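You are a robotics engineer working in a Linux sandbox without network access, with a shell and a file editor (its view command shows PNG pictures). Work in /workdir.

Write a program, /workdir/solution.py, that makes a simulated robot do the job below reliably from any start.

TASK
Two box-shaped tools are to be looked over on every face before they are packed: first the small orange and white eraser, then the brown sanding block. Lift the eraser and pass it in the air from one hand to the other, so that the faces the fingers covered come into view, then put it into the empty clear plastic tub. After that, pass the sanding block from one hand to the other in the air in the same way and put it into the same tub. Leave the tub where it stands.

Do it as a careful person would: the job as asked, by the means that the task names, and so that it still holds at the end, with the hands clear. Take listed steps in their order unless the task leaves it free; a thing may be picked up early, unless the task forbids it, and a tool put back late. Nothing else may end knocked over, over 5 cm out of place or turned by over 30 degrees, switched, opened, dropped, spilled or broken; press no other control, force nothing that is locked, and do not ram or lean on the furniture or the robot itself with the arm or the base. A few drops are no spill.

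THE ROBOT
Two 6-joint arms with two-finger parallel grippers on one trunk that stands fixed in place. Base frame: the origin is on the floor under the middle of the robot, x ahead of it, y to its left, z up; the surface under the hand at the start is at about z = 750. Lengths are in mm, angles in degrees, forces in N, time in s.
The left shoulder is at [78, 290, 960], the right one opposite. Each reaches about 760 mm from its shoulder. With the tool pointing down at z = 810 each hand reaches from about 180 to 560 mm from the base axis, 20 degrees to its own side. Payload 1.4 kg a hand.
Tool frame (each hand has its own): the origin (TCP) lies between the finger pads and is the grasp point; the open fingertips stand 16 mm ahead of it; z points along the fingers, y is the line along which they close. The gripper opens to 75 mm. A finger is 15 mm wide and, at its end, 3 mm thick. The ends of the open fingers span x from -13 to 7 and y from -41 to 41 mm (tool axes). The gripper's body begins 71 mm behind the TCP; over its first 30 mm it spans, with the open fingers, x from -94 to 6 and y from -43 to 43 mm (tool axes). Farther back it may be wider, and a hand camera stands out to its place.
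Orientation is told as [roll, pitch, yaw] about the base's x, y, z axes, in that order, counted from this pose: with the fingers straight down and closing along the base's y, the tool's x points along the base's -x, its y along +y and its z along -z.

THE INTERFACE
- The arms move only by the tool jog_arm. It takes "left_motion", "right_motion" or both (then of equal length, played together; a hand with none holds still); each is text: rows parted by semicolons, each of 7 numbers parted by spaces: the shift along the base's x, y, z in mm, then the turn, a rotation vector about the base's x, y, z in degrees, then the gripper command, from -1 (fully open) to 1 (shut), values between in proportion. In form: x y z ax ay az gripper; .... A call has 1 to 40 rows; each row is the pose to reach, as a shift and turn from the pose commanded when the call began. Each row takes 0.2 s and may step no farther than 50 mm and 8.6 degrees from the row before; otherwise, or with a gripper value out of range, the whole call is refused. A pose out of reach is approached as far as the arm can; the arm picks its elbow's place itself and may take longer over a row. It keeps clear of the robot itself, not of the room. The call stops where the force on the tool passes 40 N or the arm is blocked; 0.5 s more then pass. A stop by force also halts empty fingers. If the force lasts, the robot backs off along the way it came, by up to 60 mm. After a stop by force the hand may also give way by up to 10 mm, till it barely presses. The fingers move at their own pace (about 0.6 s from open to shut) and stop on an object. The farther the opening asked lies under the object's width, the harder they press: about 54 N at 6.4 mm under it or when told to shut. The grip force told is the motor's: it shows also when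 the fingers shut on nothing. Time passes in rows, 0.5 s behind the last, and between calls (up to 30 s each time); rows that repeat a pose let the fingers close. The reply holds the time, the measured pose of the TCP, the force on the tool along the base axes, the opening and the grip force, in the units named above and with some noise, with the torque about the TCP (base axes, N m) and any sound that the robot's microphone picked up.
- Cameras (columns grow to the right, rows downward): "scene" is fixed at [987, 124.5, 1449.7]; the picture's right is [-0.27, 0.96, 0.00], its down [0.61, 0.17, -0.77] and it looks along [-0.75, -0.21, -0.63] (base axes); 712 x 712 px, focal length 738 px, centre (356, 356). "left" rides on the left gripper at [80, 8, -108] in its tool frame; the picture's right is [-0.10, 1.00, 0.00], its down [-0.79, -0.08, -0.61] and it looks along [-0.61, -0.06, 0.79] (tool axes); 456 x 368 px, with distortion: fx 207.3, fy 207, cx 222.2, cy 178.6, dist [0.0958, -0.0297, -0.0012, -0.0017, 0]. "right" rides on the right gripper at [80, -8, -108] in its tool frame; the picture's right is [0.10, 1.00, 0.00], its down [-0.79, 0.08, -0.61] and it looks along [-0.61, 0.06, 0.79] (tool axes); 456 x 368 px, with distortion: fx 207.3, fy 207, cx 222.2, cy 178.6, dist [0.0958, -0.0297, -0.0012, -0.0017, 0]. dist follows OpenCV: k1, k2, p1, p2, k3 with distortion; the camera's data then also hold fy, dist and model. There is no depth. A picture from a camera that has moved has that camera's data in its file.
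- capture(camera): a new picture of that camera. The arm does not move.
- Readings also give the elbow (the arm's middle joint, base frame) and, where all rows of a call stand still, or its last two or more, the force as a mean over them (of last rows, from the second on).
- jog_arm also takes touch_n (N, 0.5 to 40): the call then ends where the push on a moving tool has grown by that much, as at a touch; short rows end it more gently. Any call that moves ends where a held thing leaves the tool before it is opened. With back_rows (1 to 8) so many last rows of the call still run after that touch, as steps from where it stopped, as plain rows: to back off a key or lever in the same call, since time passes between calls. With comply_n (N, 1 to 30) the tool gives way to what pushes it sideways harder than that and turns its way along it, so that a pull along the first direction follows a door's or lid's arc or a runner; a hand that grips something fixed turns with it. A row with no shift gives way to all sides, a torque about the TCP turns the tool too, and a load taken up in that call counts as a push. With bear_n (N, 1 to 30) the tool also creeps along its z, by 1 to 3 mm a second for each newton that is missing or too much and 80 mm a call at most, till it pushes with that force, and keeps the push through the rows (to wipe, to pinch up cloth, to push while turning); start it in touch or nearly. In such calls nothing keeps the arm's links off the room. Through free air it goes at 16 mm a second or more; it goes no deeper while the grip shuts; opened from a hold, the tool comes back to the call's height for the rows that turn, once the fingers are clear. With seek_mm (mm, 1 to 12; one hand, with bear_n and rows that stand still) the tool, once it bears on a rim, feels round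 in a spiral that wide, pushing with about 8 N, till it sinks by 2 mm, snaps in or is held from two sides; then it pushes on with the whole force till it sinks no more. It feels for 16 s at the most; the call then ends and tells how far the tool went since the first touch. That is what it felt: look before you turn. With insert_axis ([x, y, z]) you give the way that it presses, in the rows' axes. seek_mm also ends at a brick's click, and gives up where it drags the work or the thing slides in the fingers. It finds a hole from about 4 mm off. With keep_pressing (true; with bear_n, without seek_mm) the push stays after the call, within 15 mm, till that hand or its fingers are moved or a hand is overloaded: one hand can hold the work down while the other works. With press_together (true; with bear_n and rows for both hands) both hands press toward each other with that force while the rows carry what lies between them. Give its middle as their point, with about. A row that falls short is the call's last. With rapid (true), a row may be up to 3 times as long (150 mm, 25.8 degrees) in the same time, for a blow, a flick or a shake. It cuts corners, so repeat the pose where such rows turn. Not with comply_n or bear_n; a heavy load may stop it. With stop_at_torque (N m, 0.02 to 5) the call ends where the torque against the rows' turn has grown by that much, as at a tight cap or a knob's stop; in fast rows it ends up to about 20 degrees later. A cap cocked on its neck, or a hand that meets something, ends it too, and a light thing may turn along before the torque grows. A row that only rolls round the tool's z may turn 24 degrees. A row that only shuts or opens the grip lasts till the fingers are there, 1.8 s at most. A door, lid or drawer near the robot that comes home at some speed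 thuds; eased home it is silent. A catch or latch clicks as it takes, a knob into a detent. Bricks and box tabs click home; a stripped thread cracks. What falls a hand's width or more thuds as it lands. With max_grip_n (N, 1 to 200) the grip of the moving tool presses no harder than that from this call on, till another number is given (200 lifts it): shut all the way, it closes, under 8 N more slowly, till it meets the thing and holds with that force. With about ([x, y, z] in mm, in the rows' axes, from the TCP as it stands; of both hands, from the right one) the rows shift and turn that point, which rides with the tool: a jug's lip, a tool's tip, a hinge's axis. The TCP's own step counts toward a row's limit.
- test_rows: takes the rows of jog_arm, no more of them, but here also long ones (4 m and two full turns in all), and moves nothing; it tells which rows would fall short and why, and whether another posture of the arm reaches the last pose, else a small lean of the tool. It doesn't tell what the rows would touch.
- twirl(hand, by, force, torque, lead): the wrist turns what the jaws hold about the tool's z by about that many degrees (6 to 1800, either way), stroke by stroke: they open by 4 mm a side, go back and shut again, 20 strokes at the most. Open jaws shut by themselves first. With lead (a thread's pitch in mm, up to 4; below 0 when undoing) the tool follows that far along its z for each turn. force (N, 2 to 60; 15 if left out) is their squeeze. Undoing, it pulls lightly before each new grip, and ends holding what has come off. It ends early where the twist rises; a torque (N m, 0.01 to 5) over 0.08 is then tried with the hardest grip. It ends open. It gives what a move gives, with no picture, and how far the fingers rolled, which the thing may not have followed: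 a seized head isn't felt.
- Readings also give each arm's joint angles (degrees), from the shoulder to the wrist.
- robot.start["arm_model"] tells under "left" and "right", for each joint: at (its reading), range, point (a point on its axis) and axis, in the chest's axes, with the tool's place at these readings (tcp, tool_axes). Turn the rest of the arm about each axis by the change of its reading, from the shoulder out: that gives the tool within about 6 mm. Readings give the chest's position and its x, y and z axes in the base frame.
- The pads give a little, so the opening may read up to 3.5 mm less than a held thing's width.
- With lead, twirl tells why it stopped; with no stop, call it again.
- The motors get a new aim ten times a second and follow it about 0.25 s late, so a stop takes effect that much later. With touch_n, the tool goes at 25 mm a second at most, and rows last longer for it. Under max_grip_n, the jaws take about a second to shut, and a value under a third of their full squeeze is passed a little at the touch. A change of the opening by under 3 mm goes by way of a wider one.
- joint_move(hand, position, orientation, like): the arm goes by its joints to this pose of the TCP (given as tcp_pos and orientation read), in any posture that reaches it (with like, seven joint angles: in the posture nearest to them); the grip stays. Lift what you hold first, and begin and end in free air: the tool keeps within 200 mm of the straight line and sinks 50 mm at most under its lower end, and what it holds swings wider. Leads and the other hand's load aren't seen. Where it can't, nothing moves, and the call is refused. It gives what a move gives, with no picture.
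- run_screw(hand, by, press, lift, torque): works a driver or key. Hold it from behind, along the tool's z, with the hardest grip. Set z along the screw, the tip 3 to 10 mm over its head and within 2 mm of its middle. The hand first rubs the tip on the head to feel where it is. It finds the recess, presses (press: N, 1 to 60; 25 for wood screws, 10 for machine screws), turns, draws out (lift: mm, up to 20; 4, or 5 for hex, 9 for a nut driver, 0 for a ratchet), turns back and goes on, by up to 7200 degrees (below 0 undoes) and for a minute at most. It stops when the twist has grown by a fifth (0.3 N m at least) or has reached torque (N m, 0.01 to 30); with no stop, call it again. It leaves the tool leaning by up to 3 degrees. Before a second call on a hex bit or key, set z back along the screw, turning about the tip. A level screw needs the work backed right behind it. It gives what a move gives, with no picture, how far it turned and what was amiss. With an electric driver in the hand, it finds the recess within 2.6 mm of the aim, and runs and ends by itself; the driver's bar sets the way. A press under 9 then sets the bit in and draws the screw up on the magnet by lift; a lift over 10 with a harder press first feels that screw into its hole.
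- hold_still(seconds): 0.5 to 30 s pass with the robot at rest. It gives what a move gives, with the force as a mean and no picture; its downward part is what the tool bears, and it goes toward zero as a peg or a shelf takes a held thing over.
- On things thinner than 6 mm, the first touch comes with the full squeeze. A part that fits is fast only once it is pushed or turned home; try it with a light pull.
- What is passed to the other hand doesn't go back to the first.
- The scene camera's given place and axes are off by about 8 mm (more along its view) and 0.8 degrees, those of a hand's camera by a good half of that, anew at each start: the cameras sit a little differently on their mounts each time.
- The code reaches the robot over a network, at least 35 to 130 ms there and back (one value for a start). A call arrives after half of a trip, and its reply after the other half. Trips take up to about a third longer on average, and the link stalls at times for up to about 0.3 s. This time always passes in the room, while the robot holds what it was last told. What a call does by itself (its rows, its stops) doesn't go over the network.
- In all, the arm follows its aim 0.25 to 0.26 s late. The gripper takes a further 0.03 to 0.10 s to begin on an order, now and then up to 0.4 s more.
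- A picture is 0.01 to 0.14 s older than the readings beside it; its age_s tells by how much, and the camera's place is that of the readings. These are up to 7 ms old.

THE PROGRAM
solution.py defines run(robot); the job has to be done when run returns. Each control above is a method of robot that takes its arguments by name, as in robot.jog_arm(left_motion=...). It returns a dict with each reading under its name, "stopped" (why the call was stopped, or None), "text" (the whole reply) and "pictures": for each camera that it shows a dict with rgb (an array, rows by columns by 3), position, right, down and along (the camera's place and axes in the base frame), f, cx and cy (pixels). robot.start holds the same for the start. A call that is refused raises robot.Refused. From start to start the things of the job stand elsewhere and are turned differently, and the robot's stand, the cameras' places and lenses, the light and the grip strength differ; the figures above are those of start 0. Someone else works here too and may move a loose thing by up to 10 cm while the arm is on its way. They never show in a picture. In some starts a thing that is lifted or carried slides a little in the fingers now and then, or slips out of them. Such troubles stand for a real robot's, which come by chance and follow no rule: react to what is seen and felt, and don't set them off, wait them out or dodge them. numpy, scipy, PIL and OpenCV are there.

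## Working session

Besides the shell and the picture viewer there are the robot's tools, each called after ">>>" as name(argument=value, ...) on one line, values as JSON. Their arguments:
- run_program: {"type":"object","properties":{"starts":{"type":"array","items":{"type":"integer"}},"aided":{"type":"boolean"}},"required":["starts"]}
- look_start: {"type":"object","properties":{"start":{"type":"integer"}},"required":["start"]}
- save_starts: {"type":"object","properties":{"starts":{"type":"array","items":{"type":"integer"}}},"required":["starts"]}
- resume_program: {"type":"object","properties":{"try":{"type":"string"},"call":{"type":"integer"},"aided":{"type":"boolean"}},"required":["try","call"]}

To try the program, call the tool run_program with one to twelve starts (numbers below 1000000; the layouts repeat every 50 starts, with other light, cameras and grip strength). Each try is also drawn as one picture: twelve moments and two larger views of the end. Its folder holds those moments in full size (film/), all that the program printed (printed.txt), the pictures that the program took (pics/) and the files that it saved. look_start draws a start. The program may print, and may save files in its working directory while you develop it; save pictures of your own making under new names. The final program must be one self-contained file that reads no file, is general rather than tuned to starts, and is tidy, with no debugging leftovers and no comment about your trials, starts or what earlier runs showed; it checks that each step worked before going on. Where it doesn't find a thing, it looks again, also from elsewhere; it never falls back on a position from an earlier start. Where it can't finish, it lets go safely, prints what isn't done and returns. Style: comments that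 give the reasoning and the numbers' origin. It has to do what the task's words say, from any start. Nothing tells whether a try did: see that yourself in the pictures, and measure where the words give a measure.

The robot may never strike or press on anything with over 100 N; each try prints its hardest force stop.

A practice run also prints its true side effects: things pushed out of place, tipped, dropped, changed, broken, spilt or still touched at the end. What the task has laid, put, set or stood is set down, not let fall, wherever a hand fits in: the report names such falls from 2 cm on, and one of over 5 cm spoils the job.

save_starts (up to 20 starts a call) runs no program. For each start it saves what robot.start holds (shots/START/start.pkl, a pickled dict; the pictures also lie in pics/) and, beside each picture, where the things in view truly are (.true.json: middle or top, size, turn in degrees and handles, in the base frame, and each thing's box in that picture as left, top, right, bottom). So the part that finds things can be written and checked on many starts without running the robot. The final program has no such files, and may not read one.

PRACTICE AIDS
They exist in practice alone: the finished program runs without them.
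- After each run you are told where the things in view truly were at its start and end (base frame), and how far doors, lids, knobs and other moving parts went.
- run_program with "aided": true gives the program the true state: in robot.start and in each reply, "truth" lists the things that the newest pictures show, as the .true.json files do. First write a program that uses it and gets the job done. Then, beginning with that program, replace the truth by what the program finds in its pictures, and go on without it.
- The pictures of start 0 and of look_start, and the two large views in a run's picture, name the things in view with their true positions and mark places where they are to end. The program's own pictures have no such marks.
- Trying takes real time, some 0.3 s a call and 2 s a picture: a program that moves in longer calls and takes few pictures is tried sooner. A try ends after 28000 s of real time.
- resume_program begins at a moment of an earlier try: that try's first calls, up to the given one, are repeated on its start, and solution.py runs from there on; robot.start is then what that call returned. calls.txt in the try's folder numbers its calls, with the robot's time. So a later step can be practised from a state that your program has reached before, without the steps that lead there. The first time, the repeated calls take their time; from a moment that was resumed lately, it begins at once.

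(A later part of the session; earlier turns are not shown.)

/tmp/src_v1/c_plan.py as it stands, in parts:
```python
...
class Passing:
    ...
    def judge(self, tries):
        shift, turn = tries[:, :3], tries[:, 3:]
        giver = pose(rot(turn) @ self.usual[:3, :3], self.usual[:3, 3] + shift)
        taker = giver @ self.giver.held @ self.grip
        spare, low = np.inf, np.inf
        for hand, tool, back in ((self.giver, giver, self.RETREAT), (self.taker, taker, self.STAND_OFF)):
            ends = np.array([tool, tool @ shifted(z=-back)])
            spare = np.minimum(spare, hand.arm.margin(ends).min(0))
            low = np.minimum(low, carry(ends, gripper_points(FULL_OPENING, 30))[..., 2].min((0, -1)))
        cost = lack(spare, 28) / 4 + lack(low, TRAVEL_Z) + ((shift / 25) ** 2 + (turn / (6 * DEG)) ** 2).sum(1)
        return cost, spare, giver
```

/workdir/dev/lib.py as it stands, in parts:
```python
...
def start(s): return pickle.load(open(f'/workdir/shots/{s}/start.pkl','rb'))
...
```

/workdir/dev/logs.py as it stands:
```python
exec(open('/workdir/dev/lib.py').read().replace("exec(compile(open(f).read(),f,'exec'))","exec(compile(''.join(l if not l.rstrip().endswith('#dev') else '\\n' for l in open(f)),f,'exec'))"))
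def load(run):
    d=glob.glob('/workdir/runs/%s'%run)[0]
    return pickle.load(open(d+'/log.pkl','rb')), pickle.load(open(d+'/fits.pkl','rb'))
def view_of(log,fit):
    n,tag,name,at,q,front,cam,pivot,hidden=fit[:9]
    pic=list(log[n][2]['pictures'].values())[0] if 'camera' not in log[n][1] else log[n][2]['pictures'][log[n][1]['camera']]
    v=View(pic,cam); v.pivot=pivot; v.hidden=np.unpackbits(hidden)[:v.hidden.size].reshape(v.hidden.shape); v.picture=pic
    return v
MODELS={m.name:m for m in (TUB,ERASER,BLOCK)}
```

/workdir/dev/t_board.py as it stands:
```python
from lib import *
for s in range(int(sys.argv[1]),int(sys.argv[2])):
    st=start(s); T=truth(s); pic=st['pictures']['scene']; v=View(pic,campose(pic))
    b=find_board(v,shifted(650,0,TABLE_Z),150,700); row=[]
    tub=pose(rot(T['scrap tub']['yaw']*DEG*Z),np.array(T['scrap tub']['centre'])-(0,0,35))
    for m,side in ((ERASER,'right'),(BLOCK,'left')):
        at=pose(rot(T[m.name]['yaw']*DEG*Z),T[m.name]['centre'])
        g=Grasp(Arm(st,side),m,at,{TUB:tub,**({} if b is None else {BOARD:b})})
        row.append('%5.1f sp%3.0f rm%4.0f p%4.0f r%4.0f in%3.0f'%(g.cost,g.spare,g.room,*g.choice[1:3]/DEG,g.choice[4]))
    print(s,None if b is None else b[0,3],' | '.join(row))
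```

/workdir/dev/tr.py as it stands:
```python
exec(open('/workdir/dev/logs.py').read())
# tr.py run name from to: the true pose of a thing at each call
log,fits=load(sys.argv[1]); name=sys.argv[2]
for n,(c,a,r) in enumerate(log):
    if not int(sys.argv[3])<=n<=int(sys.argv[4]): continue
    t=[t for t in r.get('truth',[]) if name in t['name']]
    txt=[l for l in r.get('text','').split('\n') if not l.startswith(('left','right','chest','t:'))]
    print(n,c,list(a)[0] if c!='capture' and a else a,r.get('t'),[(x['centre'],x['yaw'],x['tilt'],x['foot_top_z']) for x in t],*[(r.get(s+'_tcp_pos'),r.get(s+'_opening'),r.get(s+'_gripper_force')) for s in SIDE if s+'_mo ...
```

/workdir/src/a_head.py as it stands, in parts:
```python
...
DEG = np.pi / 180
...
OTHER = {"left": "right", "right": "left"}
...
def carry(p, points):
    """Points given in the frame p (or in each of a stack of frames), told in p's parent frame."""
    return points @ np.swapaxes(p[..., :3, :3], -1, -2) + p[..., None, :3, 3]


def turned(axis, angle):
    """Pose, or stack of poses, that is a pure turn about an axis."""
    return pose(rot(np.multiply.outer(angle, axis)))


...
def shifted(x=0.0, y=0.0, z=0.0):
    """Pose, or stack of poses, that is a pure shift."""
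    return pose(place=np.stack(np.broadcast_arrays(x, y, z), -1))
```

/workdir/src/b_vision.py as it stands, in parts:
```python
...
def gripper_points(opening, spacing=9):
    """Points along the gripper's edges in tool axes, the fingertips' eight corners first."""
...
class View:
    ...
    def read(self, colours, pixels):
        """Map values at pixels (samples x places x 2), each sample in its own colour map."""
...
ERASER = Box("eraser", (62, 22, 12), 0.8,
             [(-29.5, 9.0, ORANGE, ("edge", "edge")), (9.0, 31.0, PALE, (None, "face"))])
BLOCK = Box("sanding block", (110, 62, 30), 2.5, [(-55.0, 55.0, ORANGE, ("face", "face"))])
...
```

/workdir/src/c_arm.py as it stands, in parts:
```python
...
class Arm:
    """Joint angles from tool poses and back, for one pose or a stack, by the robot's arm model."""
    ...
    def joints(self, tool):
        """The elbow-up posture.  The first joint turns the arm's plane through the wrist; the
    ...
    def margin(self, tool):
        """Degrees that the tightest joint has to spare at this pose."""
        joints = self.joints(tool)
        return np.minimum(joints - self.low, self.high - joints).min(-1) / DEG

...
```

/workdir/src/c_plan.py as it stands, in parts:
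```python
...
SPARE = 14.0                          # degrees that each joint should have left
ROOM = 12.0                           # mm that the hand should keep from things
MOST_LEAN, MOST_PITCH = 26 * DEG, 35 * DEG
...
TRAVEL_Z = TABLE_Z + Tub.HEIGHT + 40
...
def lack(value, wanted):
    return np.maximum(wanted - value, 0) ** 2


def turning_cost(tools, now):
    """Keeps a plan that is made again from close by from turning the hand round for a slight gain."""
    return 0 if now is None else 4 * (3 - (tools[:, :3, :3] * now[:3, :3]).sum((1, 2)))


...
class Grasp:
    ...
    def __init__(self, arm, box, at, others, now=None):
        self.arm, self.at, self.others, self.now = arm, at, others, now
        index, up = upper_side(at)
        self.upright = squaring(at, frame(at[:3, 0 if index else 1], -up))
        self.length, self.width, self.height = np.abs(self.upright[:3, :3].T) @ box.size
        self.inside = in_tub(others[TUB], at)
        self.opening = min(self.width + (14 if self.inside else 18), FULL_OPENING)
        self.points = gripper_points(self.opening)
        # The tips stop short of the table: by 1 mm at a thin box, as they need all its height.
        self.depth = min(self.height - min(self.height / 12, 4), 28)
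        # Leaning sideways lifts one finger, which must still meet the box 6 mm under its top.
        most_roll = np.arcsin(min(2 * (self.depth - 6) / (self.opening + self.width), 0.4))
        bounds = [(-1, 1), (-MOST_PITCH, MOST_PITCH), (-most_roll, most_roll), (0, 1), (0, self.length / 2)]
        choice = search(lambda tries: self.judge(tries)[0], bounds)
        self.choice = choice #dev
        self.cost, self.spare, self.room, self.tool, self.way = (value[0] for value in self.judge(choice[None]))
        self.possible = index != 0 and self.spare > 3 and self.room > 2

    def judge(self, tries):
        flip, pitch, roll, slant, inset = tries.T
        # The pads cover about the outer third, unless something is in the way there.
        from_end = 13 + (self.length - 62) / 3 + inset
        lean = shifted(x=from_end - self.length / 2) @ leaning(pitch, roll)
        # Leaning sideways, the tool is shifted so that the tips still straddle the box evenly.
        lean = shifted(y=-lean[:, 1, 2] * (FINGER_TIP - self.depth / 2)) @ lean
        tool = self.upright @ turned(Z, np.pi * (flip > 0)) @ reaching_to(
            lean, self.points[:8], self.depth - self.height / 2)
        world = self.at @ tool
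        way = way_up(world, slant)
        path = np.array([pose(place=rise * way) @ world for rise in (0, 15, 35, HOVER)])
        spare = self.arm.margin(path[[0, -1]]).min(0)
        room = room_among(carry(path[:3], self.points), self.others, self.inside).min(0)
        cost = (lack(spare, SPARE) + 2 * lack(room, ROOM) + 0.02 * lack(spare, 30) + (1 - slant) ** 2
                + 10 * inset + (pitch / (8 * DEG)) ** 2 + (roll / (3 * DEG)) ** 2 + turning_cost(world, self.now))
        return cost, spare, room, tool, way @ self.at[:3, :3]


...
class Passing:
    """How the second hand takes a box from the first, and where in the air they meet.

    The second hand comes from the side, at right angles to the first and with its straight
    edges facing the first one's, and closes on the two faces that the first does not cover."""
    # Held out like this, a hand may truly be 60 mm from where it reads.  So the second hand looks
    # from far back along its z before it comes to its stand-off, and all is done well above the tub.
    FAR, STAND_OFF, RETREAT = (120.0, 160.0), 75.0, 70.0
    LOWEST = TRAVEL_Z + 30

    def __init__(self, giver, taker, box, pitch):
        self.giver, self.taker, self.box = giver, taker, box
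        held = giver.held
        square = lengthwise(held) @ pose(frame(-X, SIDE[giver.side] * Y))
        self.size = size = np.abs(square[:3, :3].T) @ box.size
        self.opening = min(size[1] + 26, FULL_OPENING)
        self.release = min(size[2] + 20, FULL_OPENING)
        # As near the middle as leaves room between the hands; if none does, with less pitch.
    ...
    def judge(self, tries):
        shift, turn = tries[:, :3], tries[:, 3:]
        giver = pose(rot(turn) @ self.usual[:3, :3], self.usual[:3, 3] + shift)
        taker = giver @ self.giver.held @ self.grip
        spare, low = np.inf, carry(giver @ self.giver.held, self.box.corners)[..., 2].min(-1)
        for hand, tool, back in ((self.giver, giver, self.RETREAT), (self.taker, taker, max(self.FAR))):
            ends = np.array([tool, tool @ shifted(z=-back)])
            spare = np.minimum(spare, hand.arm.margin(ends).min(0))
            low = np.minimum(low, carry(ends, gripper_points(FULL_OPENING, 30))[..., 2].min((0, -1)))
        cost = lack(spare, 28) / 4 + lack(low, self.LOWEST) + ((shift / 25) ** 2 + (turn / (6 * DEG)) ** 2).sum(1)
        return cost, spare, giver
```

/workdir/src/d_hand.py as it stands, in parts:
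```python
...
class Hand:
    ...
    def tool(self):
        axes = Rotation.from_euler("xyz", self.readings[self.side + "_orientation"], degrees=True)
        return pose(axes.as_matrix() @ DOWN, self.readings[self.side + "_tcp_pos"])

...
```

View /workdir/dev/a.jpg

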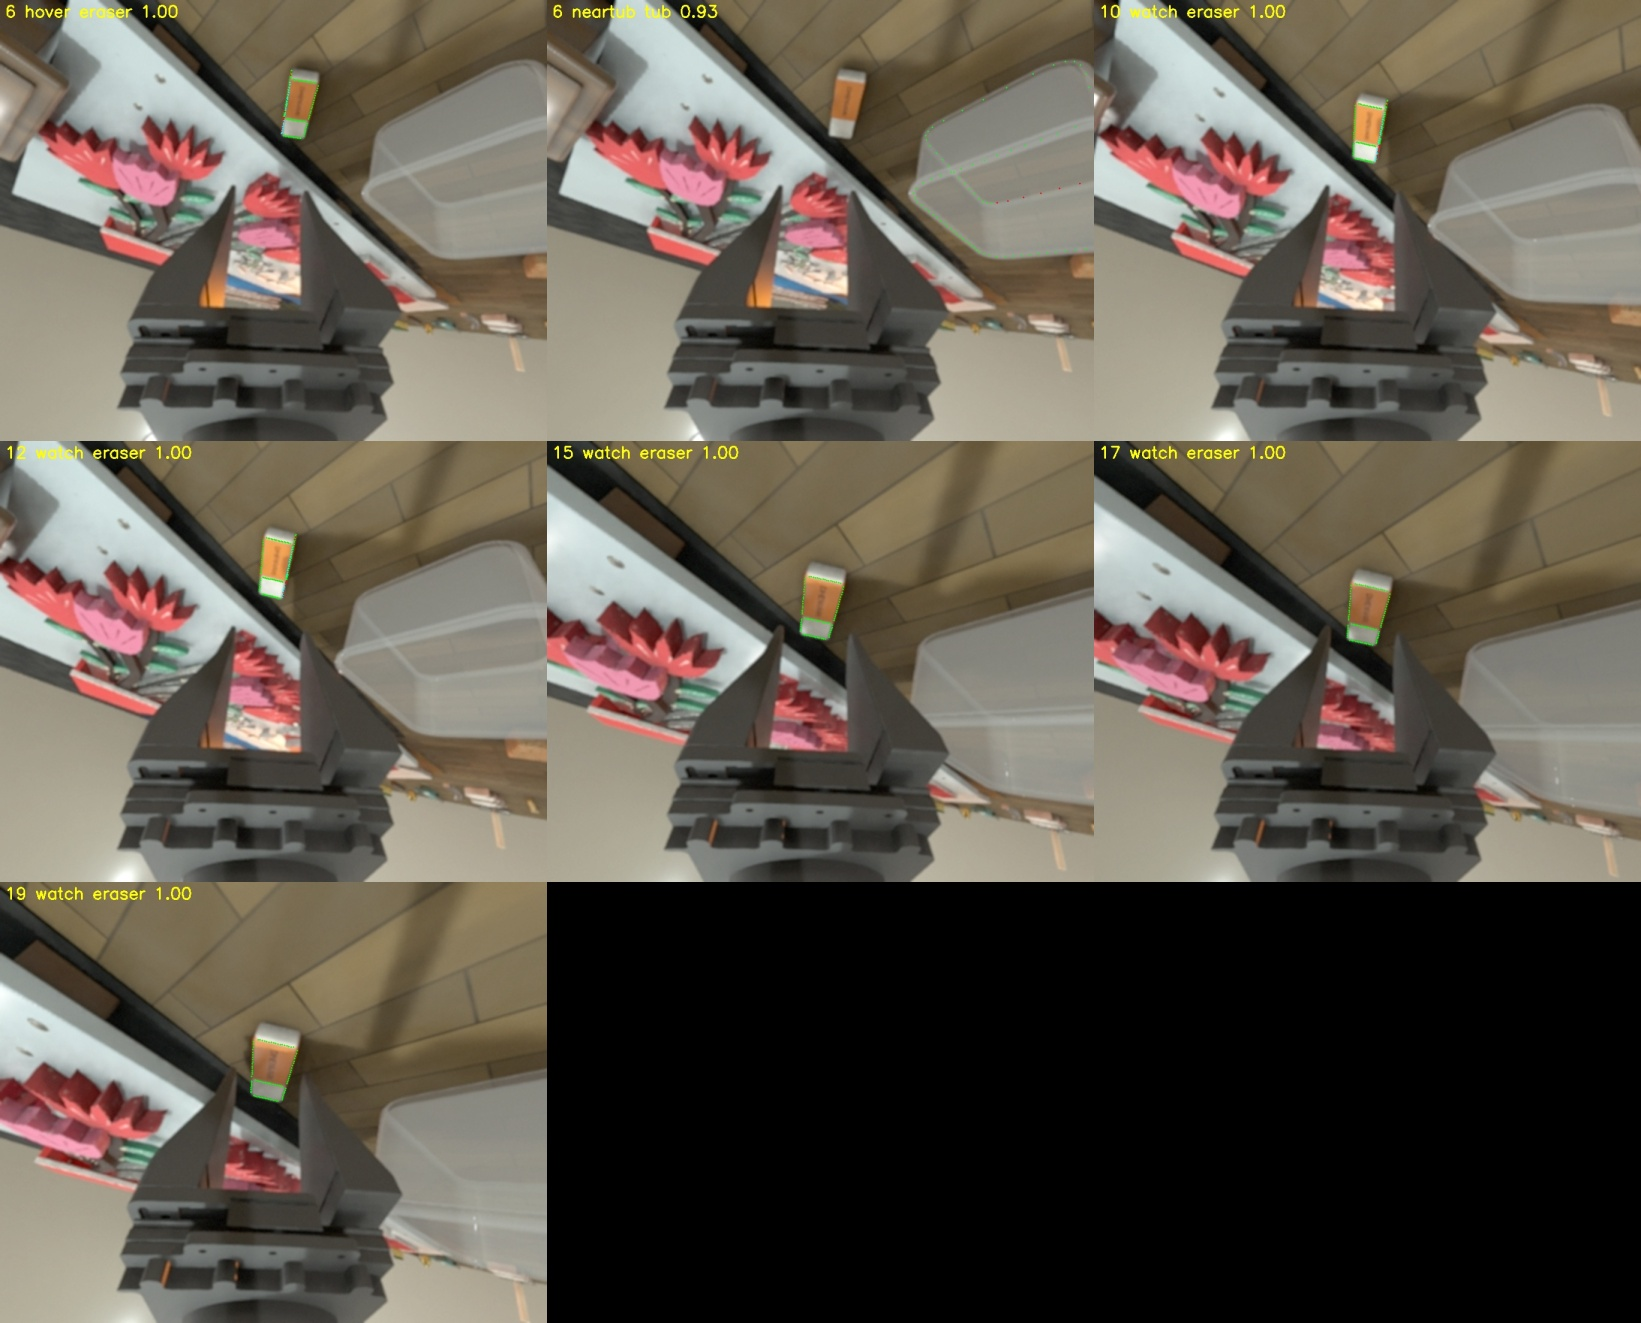

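```bash
cd /workdir; cat > dev/t_pass.py <<'E'
from lib import *
import types
np.set_printoptions(precision=0,suppress=True,linewidth=200)
st=start(6)
for box,side,x in ((ERASER,'right',21),(BLOCK,'left',28)):
  for gp in (-15,0,10,20,32,50):
    for pitch in (-20,0,20):
        g=types.SimpleNamespace(side=side,arm=Arm(st,side),held=shifted(z=8)@turned(Y,gp*DEG)@shifted(x,0,0 if box is ERASER else -3))
        t=types.SimpleNamespace(side=OTHER[side],arm=Arm(st,OTHER[side]))
        p=Passing(g,t,box,pitch*DEG); tk=p.tool@g.held@p.grip; pts=gripper_points(75,30)
        print(box.name[:6],gp,pitch,'cost %.0f spare %.0f room %.0f'%(p.cost,p.spare,p.room),p.choice[:3],p.choice[3:]/DEG,'giver',g.arm.margin(np.array([p.tool,p.tool@shifted(z=-70)])),'taker',t.arm.margin(tk@shifted(z=-np.array([0,75,120,160.]))),
          'low g %.0f t %.0f b %.0f'%(carry(p.tool,pts)[:,2].min(),carry(tk,pts)[:,2].min(),carry(p.tool@g.held,box.corners)[:,2].min()),t.arm.joints(tk@shifted(z=-160))/DEG)
E
cd dev; python3 t_pass.py
```

```text
eraser -15 -20 cost 52 spare 18 room 13 [ 12. -34.  70.] [-11. -12.  18.] giver [30. 19.] taker [18. 27. 29. 18.] low g 901 t 957 b 972 [-22.  12.  83.  70.  43.  77.]
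eraser -15 0 cost 61 spare 17 room 16 [ 27. -30.  66.] [  0. -11.  24.] giver [29. 17.] taker [17. 29. 30. 17.] low g 902 t 946 b 971 [-26.  19.  82.  71.  35.  72.]
eraser -15 20 cost 86 spare 14 room 17 [ 37. -44.  50.] [14. -6. 27.] giver [26. 14.] taker [14. 28. 28. 14.] low g 901 t 929 b 961 [-26.  26.  79.  74.  30.  69.]
eraser 0 -20 cost 120 spare 9 room 13 [  0. -47.  70.] [-12. -12.  16.] giver [27. 16.] taker [ 9. 20. 21.  9.] low g 901 t 959 b 969 [-21.  16.  79.  79.  42.  84.]
eraser 0 0 cost 107 spare 10 room 17 [ 23. -20.  70.] [  7. -13.  21.] giver [23. 11.] taker [10. 21. 22. 10.] low g 906 t 966 b 976 [-25.  16.  78.  78.  40.  82.]
eraser 0 20 cost 113 spare 10 room 13 [ 38. -13.  52.] [21. -9. 23.] giver [24. 10.] taker [11. 24. 24. 10.] low g 905 t 944 b 965 [-29.  23.  78.  78.  34.  76.]
eraser 10 -20 cost 184 spare 3 room 9 [-12. -40.  70.] [-12. -12.  17.] giver [26. 15.] taker [ 3. 15. 15.  3.] low g 901 t 965 b 969 [-23.  16.  80.  85.  43.  88.]
eraser 10 0 cost 148 spare 6 room 13 [ 19. -23.  70.] [ 10. -14.  16.] giver [19.  6.] taker [ 6. 16. 18.  6.] low g 907 t 975 b 976 [-24.  17.  75.  82.  43.  88.]
eraser 10 20 cost 132 spare 9 room 13 [46. 10. 54.] [ 25. -12.  19.] giver [24.  9.] taker [ 9. 21. 21.  9.] low g 908 t 954 b 969 [-30.  22.  75.  79.  38.  81.]
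eraser 20 -20 cost 188 spare 4 room 13 [30. 27. 70.] [ 22. -17.  18.] giver [20.  4.] taker [ 4. 11. 15.  4.] low g 913 t 982 b 982 [-26.  13.  70.  84.  54.  97.]
eraser 20 0 cost 188 spare 4 room 13 [30. 27. 70.] [ 22. -17.  18.] giver [20.  4.] taker [ 4. 11. 15.  4.] low g 913 t 982 b 982 [-26.  13.  70.  84.  54.  97.]
eraser 20 20 cost 149 spare 8 room 13 [48. 46. 62.] [ 29. -17.  16.] giver [15.  8.] taker [ 8. 20. 21.  8.] low g 914 t 962 b 978 [-35.  20.  76.  80.  38.  82.]
eraser 32 -20 cost 234 spare 2 room 3 [16. 59. 70.] [ 28. -21.  14.] giver [10.  2.] taker [ 2.  8. 12.  2.] low g 916 t 984 b 984 [-29.   9.  71.  86.  57. 100.]
eraser 32 0 cost 234 spare 2 room 3 [16. 59. 70.] [ 28. -21.  14.] giver [10.  2.] taker [ 2.  8. 12.  2.] low g 916 t 984 b 984 [-29.   9.  71.  86.  57. 100.]
eraser 32 20 cost 197 spare 4 room 8 [41. 46. 65.] [ 28. -21.  10.] giver [4. 5.] taker [ 4. 13. 15.  4.] low g 916 t 983 b 981 [-31.  16.  71.  84.  48.  93.]
eraser 50 -20 cost 33 spare 27 room -18 [ 11. -63.  40.] [-10.  -3.  28.] giver [38. 31.] taker [38. 32. 29. 27.] low g 891 t 955 b 951 [-17.  14.  85.  61.  29. -18.]
eraser 50 0 cost 33 spare 27 room -18 [ 11. -63.  40.] [-10.  -3.  28.] giver [38. 31.] taker [38. 32. 29. 27.] low g 891 t 955 b 951 [-17.  14.  85.  61.  29. -18.]
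eraser 50 20 cost 33 spare 27 room -18 [ 11. -63.  40.] [-10.  -3.  28.] giver [38. 31.] taker [38. 32. 29. 27.] low g 891 t 955 b 951 [-17.  14.  85.  61.  29. -18.]
sandin -15 -20 cost 47 spare 19 room 18 [19. 39. 69.] [ 11. -12. -17.] giver [30. 19.] taker [19. 28. 30. 19.] low g 901 t 947 b 932 [-22.  14.  83.  69.  43.  77.]
sandin -15 0 cost 56 spare 17 room 31 [23. 45. 62.] [ -1.  -9. -23.] giver [28. 17.] taker [17. 29. 30. 17.] low g 901 t 932 b 928 [-25.  20.  83.  71.  35.  71.]
sandin -15 20 cost 83 spare 14 room 32 [28. 52. 45.] [-15.  -5. -28.] giver [26. 15.] taker [14. 29. 29. 14.] low g 900 t 918 b 919 [-27.  24.  83.  74.  31.  68.]
sandin 0 -20 cost 110 spare 10 room 13 [-3. 46. 70.] [ 12. -12. -16.] giver [26. 16.] taker [10. 21. 22. 10.] low g 901 t 952 b 931 [-22.  15.  82.  78.  43.  83.]
sandin 0 0 cost 98 spare 11 room 32 [24. 20. 69.] [ -6. -13. -21.] giver [24. 12.] taker [11. 23. 23. 11.] low g 906 t 953 b 936 [-27.  17.  81.  77.  40.  80.]
sandin 0 20 cost 109 spare 11 room 27 [41.  7. 52.] [-21.  -9. -24.] giver [25. 11.] taker [11. 25. 24. 11.] low g 905 t 938 b 929 [-31.  22.  80.  77.  35.  75.]
sandin 10 -20 cost 163 spare 5 room 13 [-6. 40. 70.] [ 12. -12. -16.] giver [26. 15.] taker [ 5. 17. 17.  5.] low g 901 t 951 b 933 [-24.  17.  82.  83.  43.  86.]
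sandin 10 0 cost 138 spare 7 room 22 [28. 12. 70.] [-12. -14. -18.] giver [21.  7.] taker [ 7. 17. 19.  7.] low g 908 t 970 b 940 [-26.  16.  76.  81.  45.  88.]
sandin 10 20 cost 128 spare 10 room 21 [ 47. -12.  52.] [-26. -12. -20.] giver [24. 10.] taker [10. 21. 22. 10.] low g 908 t 950 b 933 [-32.  21.  78.  78.  38.  81.]
sandin 20 -20 cost 226 spare -0 room 13 [-18.  36.  70.] [ 13. -12. -16.] giver [26. 15.] taker [ 0. 14. 12. -0.] low g 901 t 931 b 932 [-26.  18.  84.  88.  43.  88.]
sandin 20 0 cost 181 spare 4 room 13 [ 26. -27.  70.] [-21. -17. -18.] giver [20.  5.] taker [ 4. 12. 15.  4.] low g 912 t 977 b 945 [-28.  12.  74.  84.  52.  95.]
sandin 20 20 cost 148 spare 8 room 14 [ 51. -27.  56.] [-28. -16. -15.] giver [23.  8.] taker [ 8. 19. 20.  8.] low g 911 t 957 b 938 [-33.  21.  76.  80.  39.  83.]
sandin 32 -20 cost 273 spare -1 room 11 [ 14. -48.  69.] [-28. -21. -17.] giver [16. -1.] taker [-1.  4.  7. -1.] low g 915 t 967 b 948 [-23.   6.  71.  89.  68. 109.]
sandin 32 0 cost 211 spare 3 room 13 [ 32. -51.  69.] [-28. -21. -14.] giver [9. 3.] taker [ 3. 10. 14.  3.] low g 916 t 971 b 948 [-30.  10.  73.  85.  57.  99.]
sandin 32 20 cost 176 spare 5 room 11 [ 43. -36.  59.] [-29. -19.  -8.] giver [9. 6.] taker [ 5. 18. 18.  5.] low g 913 t 958 b 941 [-36.  20.  78.  83.  39.  84.]
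sandin 50 -20 cost 35 spare 27 room 0 [ 6. 69. 39.] [ 10.  -3. -28.] giver [38. 30.] taker [38. 32. 29. 27.] low g 890 t 966 b 919 [-17.  15.  82.  61.  29. -16.]
sandin 50 0 cost 35 spare 27 room 0 [ 6. 69. 39.] [ 10.  -3. -28.] giver [38. 30.] taker [38. 32. 29. 27.] low g 890 t 966 b 919 [-17.  15.  82.  61.  29. -16.]
sandin 50 20 cost 35 spare 27 room 0 [ 6. 69. 39.] [ 10.  -3. -28.] giver [38. 30.] taker [38. 32. 29. 27.] low g 890 t 966 b 919 [-17.  15.  82.  61.  29. -16.]
```

```bash
cd /workdir; cat > dev/sub.py <<'E'
def sub(p,*pairs):
    s=open('/workdir/src/'+p).read()
    for a,b in pairs:
        assert s.count(a)==1,(p,a,s.count(a))
        s=s.replace(a,b)
    open('/workdir/src/'+p,'w').write(s)
def between(p,a,b,new):
    s=open('/workdir/src/'+p).read()
    assert s.count(a)==1,(p,a,s.count(a))
    i=s.index(a); j=s.index(b,i)
    open('/workdir/src/'+p,'w').write(s[:i]+new+s[j:])
E
python3 - <<'E'
exec(open('dev/sub.py').read())
sub('c_plan.py',
("""    # from far back along its z before it comes to its stand-off, and all is done well above the tub.
""","""    # from far back along its z before it comes to its stand-off, and the box is kept higher than usual.
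"""),
("    LOWEST = TRAVEL_Z + 30\n",""),
("carry(giver @ self.giver.held, self.box.corners)[..., 2].min(-1)\n","carry(giver @ self.giver.held, self.box.corners)[..., 2].min(-1) - 40\n"),
("max(self.FAR))","self.FAR[0])"),
("lack(low, self.LOWEST)","lack(low, TRAVEL_Z)"),
("""        # The tips stop short of the table: by 1 mm at a thin box, as they need all its height.
        self.depth = min(self.height - min(self.height / 12, 4), 28)
        # Leaning sideways lifts one finger, which must still meet the box 6 mm under its top.
        most_roll = np.arcsin(min(2 * (self.depth - 6) / (self.opening + self.width), 0.4))
        bounds = [(-1, 1), (-MOST_PITCH, MOST_PITCH), (-most_roll, most_roll), (0, 1), (0, self.length / 2)]
""","""        # The tips stop 4 mm short of the table, except at a thin box, where they need all its height.
        self.depth = min(max(self.height - 4, 13), 28)
        # Leaning sideways lifts one finger, which must still meet the box 8 mm under its top.
        self.most_roll = roll = np.arcsin(min(2 * (self.depth - 8) / (self.opening + self.width), 0.4))
        bounds = [(-1, 1), (-MOST_PITCH, MOST_PITCH), (-roll, roll), (0, 1), (0, self.length / 2)]
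"""),
("""        cost = (lack(spare, SPARE) + 2 * lack(room, ROOM) + 0.02 * lack(spare, 30) + (1 - slant) ** 2
                + 10 * inset + (pitch / (8 * DEG)) ** 2 + (roll / (3 * DEG)) ** 2 + turning_cost(world, self.now))
""","""        # Held farther in, by however much, the box will have to be set aside and taken anew.
        cost = (lack(spare, SPARE) + 2 * lack(room, ROOM) + 0.02 * lack(spare, 30) + (1 - slant) ** 2
                + 40 * np.tanh(inset / 4) + (pitch / (8 * DEG)) ** 2 + 25 * (roll / self.most_roll) ** 2
                + turning_cost(world, self.now))
"""))
E
cd dev; python3 t_pass.py | cut -c1-130 | awk 'NR%3==2'; for s in 3 6 23 28 37; do python3 t_board.py $s $((s+1)); done; cd ..;  grep -v '    go\|  steer\|travel off\|survey tub\|survey sand\|mount' runs/016_start25/notes.txt | cut -c1-170 | head -90
```

```text
eraser -15 0 cost 20 spare 23 room 16 [ -6. -35.  10.] [-2. -2. 19.] giver [32. 23.] taker [23. 33. 23. 10.] low g 863 t 892 b 912
eraser 0 0 cost 42 spare 17 room 17 [ -7. -15.  21.] [ 2. -6. 17.] giver [27. 17.] taker [17. 31. 17.  4.] low g 867 t 915 b 924 [
eraser 10 0 cost 66 spare 13 room 13 [-10.   9.  27.] [ 6. -9. 16.] giver [25. 13.] taker [13. 27. 13.  1.] low g 871 t 932 b 932 
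eraser 20 0 cost 94 spare 10 room 13 [-11.  22.  31.] [  9. -11.  14.] giver [23. 10.] taker [10. 23. 10. -2.] low g 874 t 935 b 9
eraser 32 0 cost 136 spare 8 room 3 [10. 69. 43.] [ 17. -18.  12.] giver [10.  8.] taker [ 8. 18.  8. -4.] low g 882 t 956 b 953 [
eraser 50 0 cost 19 spare 27 room -18 [  2. -41.   8.] [-7. -2. 23.] giver [35. 27.] taker [35. 31. 27. 12.] low g 861 t 923 b 919
sandin -15 0 cost 23 spare 23 room 31 [10. 24. 37.] [  4.  -6. -21.] giver [33. 23.] taker [23. 30. 23.  9.] low g 881 t 898 b 900
sandin 0 0 cost 41 spare 18 room 32 [ 5. -1. 36.] [  0.  -9. -19.] giver [29. 18.] taker [18. 32. 18.  5.] low g 876 t 909 b 899 [
sandin 10 0 cost 60 spare 14 room 22 [ 12. -11.  33.] [ -4. -10. -16.] giver [27. 14.] taker [14. 28. 14.  2.] low g 873 t 922 b 9
sandin 20 0 cost 88 spare 11 room 13 [ -3. -12.  32.] [ -7. -11. -13.] giver [23. 11.] taker [11. 24. 11. -1.] low g 873 t 926 b 9
sandin 32 0 cost 119 spare 9 room 13 [ 23. -63.  43.] [-16. -17. -12.] giver [10.  9.] taker [ 9. 20.  9. -2.] low g 882 t 940 b 9
sandin 50 0 cost 22 spare 27 room 0 [-3. 44. 21.] [  9.  -3. -23.] giver [35. 27.] taker [34. 29. 27. 11.] low g 870 t 949 b 900 [
3 634.0  45.1 sp 24 rm  13 p -17 r  -0 in 31 |   0.7 sp 25 rm  93 p  -0 r  -2 in  0
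6 600.0  26.1 sp 58 rm  11 p -35 r   4 in  0 |   0.0 sp 29 rm 102 p  -1 r   0 in  0
23 584.0  44.1 sp 32 rm  12 p -15 r  -1 in 31 |   0.0 sp 31 rm  94 p   0 r   0 in  0
28 578.0  55.7 sp 49 rm  11 p -30 r  -1 in 31 |   0.7 sp 27 rm  19 p  -5 r  -1 in  0
37 682.0  60.5 sp 16 rm  22 p -31 r   2 in 31 |   1.6 sp 27 rm  42 p  -9 r   0 in  0
[3] board [696.   0. 750.]
[3] survey eraser 0.92 (array([ 537.6, -156.7,  756. ]), 2)
[3] grasps [('left', np.float64(1713.7), -26, 76), ('right', np.float64(4.6), 24, 71)]
[6] hover 0.99 [-8.9 -5.8 -0.5] [-3.9  1.   2. ]
[6] nearboard [  -8.  -156.7    0. ]
[6] grasp right 4.70 25.89 71.33 [-16.2  -1.4] [1. 0.]
[10] watch eraser 1.00 [ 1.2 -2.3  1.4] [ 2.1  1.2 -0.8]
[14] watch eraser 1.00 [-0.7  1.  -0.2] [-0.1  0.   0.4]
[18] watch eraser 1.00 [ 0.7 -0.9  0.6] [-0.3 -0.1 -0. ]
[19] closed right 21.30 [19.6 -0.   5.9]
[22] load right 1.00 [20.6 -0.   5.9] [ 0.  16.2  0. ] op 21.30
[22] passing 222.88 -0.04 9.35 [-16.4 -38.9  69.7  -0.1  -0.2   0.3] pitch -14.54 [23.   0.   3.6]
[22] aside 0.00 42.90 128.39 [   4.9 -119.3] [13.7 -3.9  0.   0. ]
[26] TROUBLE the eraser could not be passed as it was held
[29] board [696.   0. 750.]
[29] survey eraser 0.49 (array([568.9, 344.1, 756. ]), 2)
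[31] survey eraser 0.14 (array([532.9, -90.7, 761. ]), 1)
[33] survey eraser 0.45 (array([636.8, -75.9, 756. ]), 2)
[35] survey eraser 0.41 (array([718.8, 437.4, 756. ]), 2)
[37] survey eraser 0.82 (array([507.4, 313.2, 761. ]), 1)
[37] grasps [('left', np.float64(1115.1), 37, -9), ('right', np.float64(3187.5), -32, -10)]
[37] TROUBLE no hand can get at the eraser
[40] board [696.   0. 750.]
[40] survey eraser 0.48 (array([568.9, 344.2, 756. ]), 2)
[42] survey eraser 0.32 (array([635.3, -96.6, 761. ]), 1)
[44] survey eraser 0.47 (array([636.6, -74. , 756. ]), 2)
[46] survey eraser 0.66 (array([601.5, 322.1, 761. ]), 1)
[48] survey eraser 0.74 (array([506.6, 309.2, 756. ]), 2)
[52] survey eraser 0.83 (array([ 476.4, -344. ,  756. ]), 2)
[52] grasps [('left', np.float64(7752.1), -73, 217), ('right', np.float64(0.8), 27, 121)]
[55] hover 1.00 [  6.    5.5 -14.5] [-86.6 -24.4  -0.8]
[55] nearboard [ -14. -344.    0.]
[55] grasp right 0.19 28.72 101.61 [-3.   0.1] [1. 0.]
[61] watch eraser 0.88 [-1.2 -2.5  8.6] [ 1.3 -3.5 -0.5]
[63] watch eraser 0.62 [ 3.  -0.3 -7.3] [ 0.4  3.2 -0. ]
[65] watch eraser 0.82 [ 1.9  2.2 -4.8] [ 2.4 -2.4 -1.2]
[69]     STALL [  1.2   1.1 -31.2]
[70] watch eraser 0.06 [ 0.9 -1.1  0.9] [-4.6  3.1  2.3]
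[70] TROUBLE the eraser is not where the right hand last saw it
[74] board [696.   0. 750.]
[74] survey eraser 0.49 (array([569. , 344.2, 756. ]), 2)
[76] survey eraser 0.29 (array([592.7, -56.7, 781. ]), 0)
[78] survey eraser 0.47 (array([637. , -76.2, 756. ]), 2)
[80] survey eraser 0.67 (array([596.3, 318.3, 761. ]), 1)
[82] survey eraser 0.82 (array([508.2, 314. , 761. ]), 1)
[82] grasps [('left', np.float64(1100.4), 60, -9), ('right', np.float64(3172.0), -31, -10)]
[82] TROUBLE no hand can get at the eraser
[85] board [696.   0. 750.]
[85] survey eraser 0.48 (array([569.1, 344.2, 756. ]), 2)
[87] survey eraser 0.37 (array([636. , -97.2, 761. ]), 1)
[89] survey eraser 0.51 (array([589.1, 350.6, 756. ]), 2)
[91] survey eraser 0.45 (array([589.1, 322.5, 756. ]), 2)
[93] survey eraser 0.79 (array([507.8, 313.8, 761. ]), 1)
[97] survey eraser 0.98 (array([ 472.3, -343.3,  761. ]), 1)
[97] grasps [('left', np.float64(6868.4), -67, 196), ('right', np.float64(0.8), 27, 124)]
[100] hover 1.00 [ 2.8 -2.6 -0.3] [-1.2 -1.9  1.4]
[100] nearboard None
[100] grasp right 0.43 27.88 121.66 [-4.5  0.4] [1. 0.]
[103] watch eraser 1.00 [ 0.6 -1.2 -0.2] [1.6 0.3 0.1]
[106] watch eraser 1.00 [-0.6 -1.9 -0.1] [-0.3  0.1  0.1]
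[110] watch eraser 0.90 [0.5 0.7 0.6] [0.5 0.1 0.3]
[111] closed right 10.80 [18.9  0.   5. ]
[114] load right 0.92 [19.3  0.   2. ] [0. 5. 0.] op 10.70
[114] passing 154.14 5.56 12.70 [  5.6 -44.4  69.9  -0.2  -0.2   0.3] pitch -21.52 [25.1  0.   5.6]
[116] load right 0.67 [19.3  0.   2. ] [0. 5. 0.] op 10.70
[119] pass 120.00 0.69 [ 31.8 -88.6 -11.8] [5.6 7.1 2.3]
[121] pass 160.00 0.64 [-4.5  0.3 13.9] [ 0.4 -4.6 -3. ]
[121] TROUBLE the left hand does not see the eraser
[125] board [696.   0. 750.]
[126] load right 0.95 [18.8  0.   4.5] [0.  8.2 0. ] op 10.70
[126] passing 178.85 3.61 10.83 [ -6.4 -43.5  69.9  -0.3  -0.2   0.3] pitch -21.52 [25.1  0.   5.6]
[128] load right 0.69 [18.8  0.   4.5] [0.  8.2 0. ] op 10.70
[130] pass 120.00 0.70 [-12.2   2.6  21.3] [ 1.  -7.1 -4.2]
[132] pass 160.00 0.69 [-6.6 -0.  12.9] [-1.7  2.7 -4. ]
[132] TROUBLE the left hand does not see the eraser
[136] board [696.   0. 750.]
[137] load right 0.94 [18.7  0.   5.4] [0.  9.3 0. ] op 10.70
[137] passing 187.73 3.00 10.35 [-14.5 -47.8  69.8  -0.3  -0.2   0.3] pitch -21.52 [25.1  0.   5.6]
[139] load right 0.69 [18.7  0.   5.4] [0.  9.3 0. ] op 10.70
[141] pass 120.00 0.77 [-10.7  -1.9  15.2] [  3.2 -10.8  -2.3]
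[143] pass 75.00 0.65 [-18.4  13.9  30.8] [ 0.7  0.8 -9.4]
[145] pass 95.00 0.73 [ 1.2 -2.4 -5. ] [ 1.8 -7.5 -4.9]
[148] watch eraser 0.84 [-3.3  0.1 -2.1] [-0.6  0.7  0.4]
[150] watch eraser 0.95 [ 0.3 -1.1 -0.9] [ 0.6  1.8 -0.3]
[154] watch eraser 0.61 [-1.5  0.   1.9] [-1.2 -2.7 -0.3]
[156] closed left 21.30 [25.5 -0.   4.4]
[161] load left 1.00 [25.9  0.   2.1] [-0.  24.9 -0. ] op 20.80
[161] placing 160.16 13.04 8.52 [43.5 14.9] [-137.5   25.5    0.2    0.1] 0.36 floor 4.00
[163] load left 1.00 [26.1  0.   1.6] [-0.  25.2 -0. ] op 20.80
[163] tub 0.87 [ -5.9 -13.5   7.6] [-0.7 -1.2 -4.4]
```

```bash
cd /workdir; python3 - <<'E'
import glob,cv2,numpy as np
def g(r,ns): return [[f for f in sorted(glob.glob('runs/%s/v*.jpg'%r)) if int(f.split('_')[-2])==n][-1] for n in ns]
fs=g('016_start25',[29,37,52,55,61,63,65,70,116,119,121,130,141,143,145,148])
ims=[cv2.resize(cv2.imread(f),(456,368),interpolation=cv2.INTER_AREA) for f in fs]
cv2.imwrite('dev/a.jpg',np.vstack([np.hstack(ims[i:i+4]) for i in range(0,len(ims),4)]))
E
python3 dev/tr.py 016_start25 eraser 22 27 | cut -c1-170;  python3 dev/tr.py 016_start25 eraser 52 71 | cut -c1-170
```

```text
22 capture {'camera': 'right'} None [([497.0, -162.0, 860.0], 169.0, 1, [853.0, 866.0])]  taken
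23 jog_arm right_motion 48.6 [([454.0, -357.0, 870.0], -166.0, 1, [864.0, 876.0])] ([472.1, -352.6, 881.5], 21.3, 50.4) 
24 jog_arm right_motion 52.6 [([480.0, -348.0, 756.0], -166.0, 0, [750.0, 762.0])] ([498.2, -342.9, 766.6], 21.3, 50.1) 
25 jog_arm right_motion 54.2 [([480.0, -348.0, 756.0], -166.0, 0, [750.0, 762.0])] ([497.9, -343.2, 767.2], 34.0, 0.1) 
26 jog_arm right_motion 56.4 [([480.0, -348.0, 756.0], -166.0, 0, [750.0, 762.0])] ([472.8, -349.2, 864.4], 34.0, 0.1) 
27 hold_still seconds 57.9 [([480.0, -348.0, 756.0], -166.0, 0, [750.0, 762.0])] 
52 capture {'camera': 'right'} None [([480.0, -348.0, 756.0], -166.0, 0, [750.0, 762.0])]  taken
53 jog_arm right_motion 144.2 [([480.0, -348.0, 756.0], -166.0, 0, [750.0, 762.0])] ([340.4, -330.6, 903.4], 39.6, 0.1) 
54 jog_arm right_motion 145.8 [([480.0, -348.0, 756.0], -166.0, 0, [750.0, 762.0])] ([478.2, -343.4, 876.7], 39.6, 0.1) 
55 capture {'camera': 'right'} None [([480.0, -348.0, 756.0], -166.0, 0, [750.0, 762.0])]  taken
56 jog_arm right_motion 149.4 [([480.0, -348.0, 756.0], -166.0, 0, [750.0, 762.0])] ([479.2, -343.5, 876.6], 29.5, 0.1) 
57 jog_arm right_motion 150.2 [([480.0, -348.0, 756.0], -166.0, 0, [750.0, 762.0])] ([486.0, -336.7, 859.3], 29.5, 0.0) 
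58 jog_arm right_motion 153.0 [([480.0, -348.0, 756.0], -166.0, 0, [750.0, 762.0])] ([495.1, -334.8, 781.8], 29.5, 0.2) 
59 jog_arm right_motion 153.8 [([480.0, -348.0, 756.0], -166.0, 0, [750.0, 762.0])] ([491.5, -338.1, 777.9], 29.5, 0.0) 
60 jog_arm right_motion 154.9 [([480.0, -348.0, 756.0], -166.0, 0, [750.0, 762.0])] ([493.9, -333.7, 781.5], 29.5, 0.1) 
61 capture {'camera': 'right'} None [([480.0, -348.0, 756.0], -166.0, 0, [750.0, 762.0])]  taken
62 jog_arm right_motion 156.6 [([480.0, -348.0, 756.0], -166.0, 0, [750.0, 762.0])] ([493.7, -336.7, 788.0], 29.5, 0.0) 
63 capture {'camera': 'right'} None [([480.0, -348.0, 756.0], -166.0, 0, [750.0, 762.0])]  taken
64 jog_arm right_motion 157.9 [([480.0, -348.0, 756.0], -166.0, 0, [750.0, 762.0])] ([497.6, -340.0, 780.9], 29.5, 0.0) 
65 capture {'camera': 'right'} None [([480.0, -348.0, 756.0], -166.0, 0, [750.0, 762.0])]  taken
66 jog_arm right_motion 159.4 [([480.0, -348.0, 756.0], -166.0, 0, [750.0, 762.0])] ([499.0, -339.1, 778.9], 29.5, 0.0) 
67 jog_arm right_motion 160.5 [([480.0, -348.0, 756.0], -166.0, 0, [750.0, 762.0])] ([498.6, -339.2, 778.0], 29.5, 0.1) 
68 jog_arm right_motion 161.9 [([483.0, -350.0, 762.0], -166.0, 44, [750.0, 774.0])] ([501.5, -340.7, 774.4], 29.8, 0.0) 
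69 jog_arm right_motion 163.3 [([485.0, -355.0, 761.0], -160.0, 90, [750.0, 772.0])] ([503.0, -339.7, 767.4], 29.8, 0.5) 
70 capture {'camera': 'right'} None [([485.0, -355.0, 761.0], -160.0, 90, [750.0, 772.0])]  taken
71 hold_still seconds 165.6 [([483.0, -353.0, 761.0], -157.0, 90, [750.0, 772.0])] 
```

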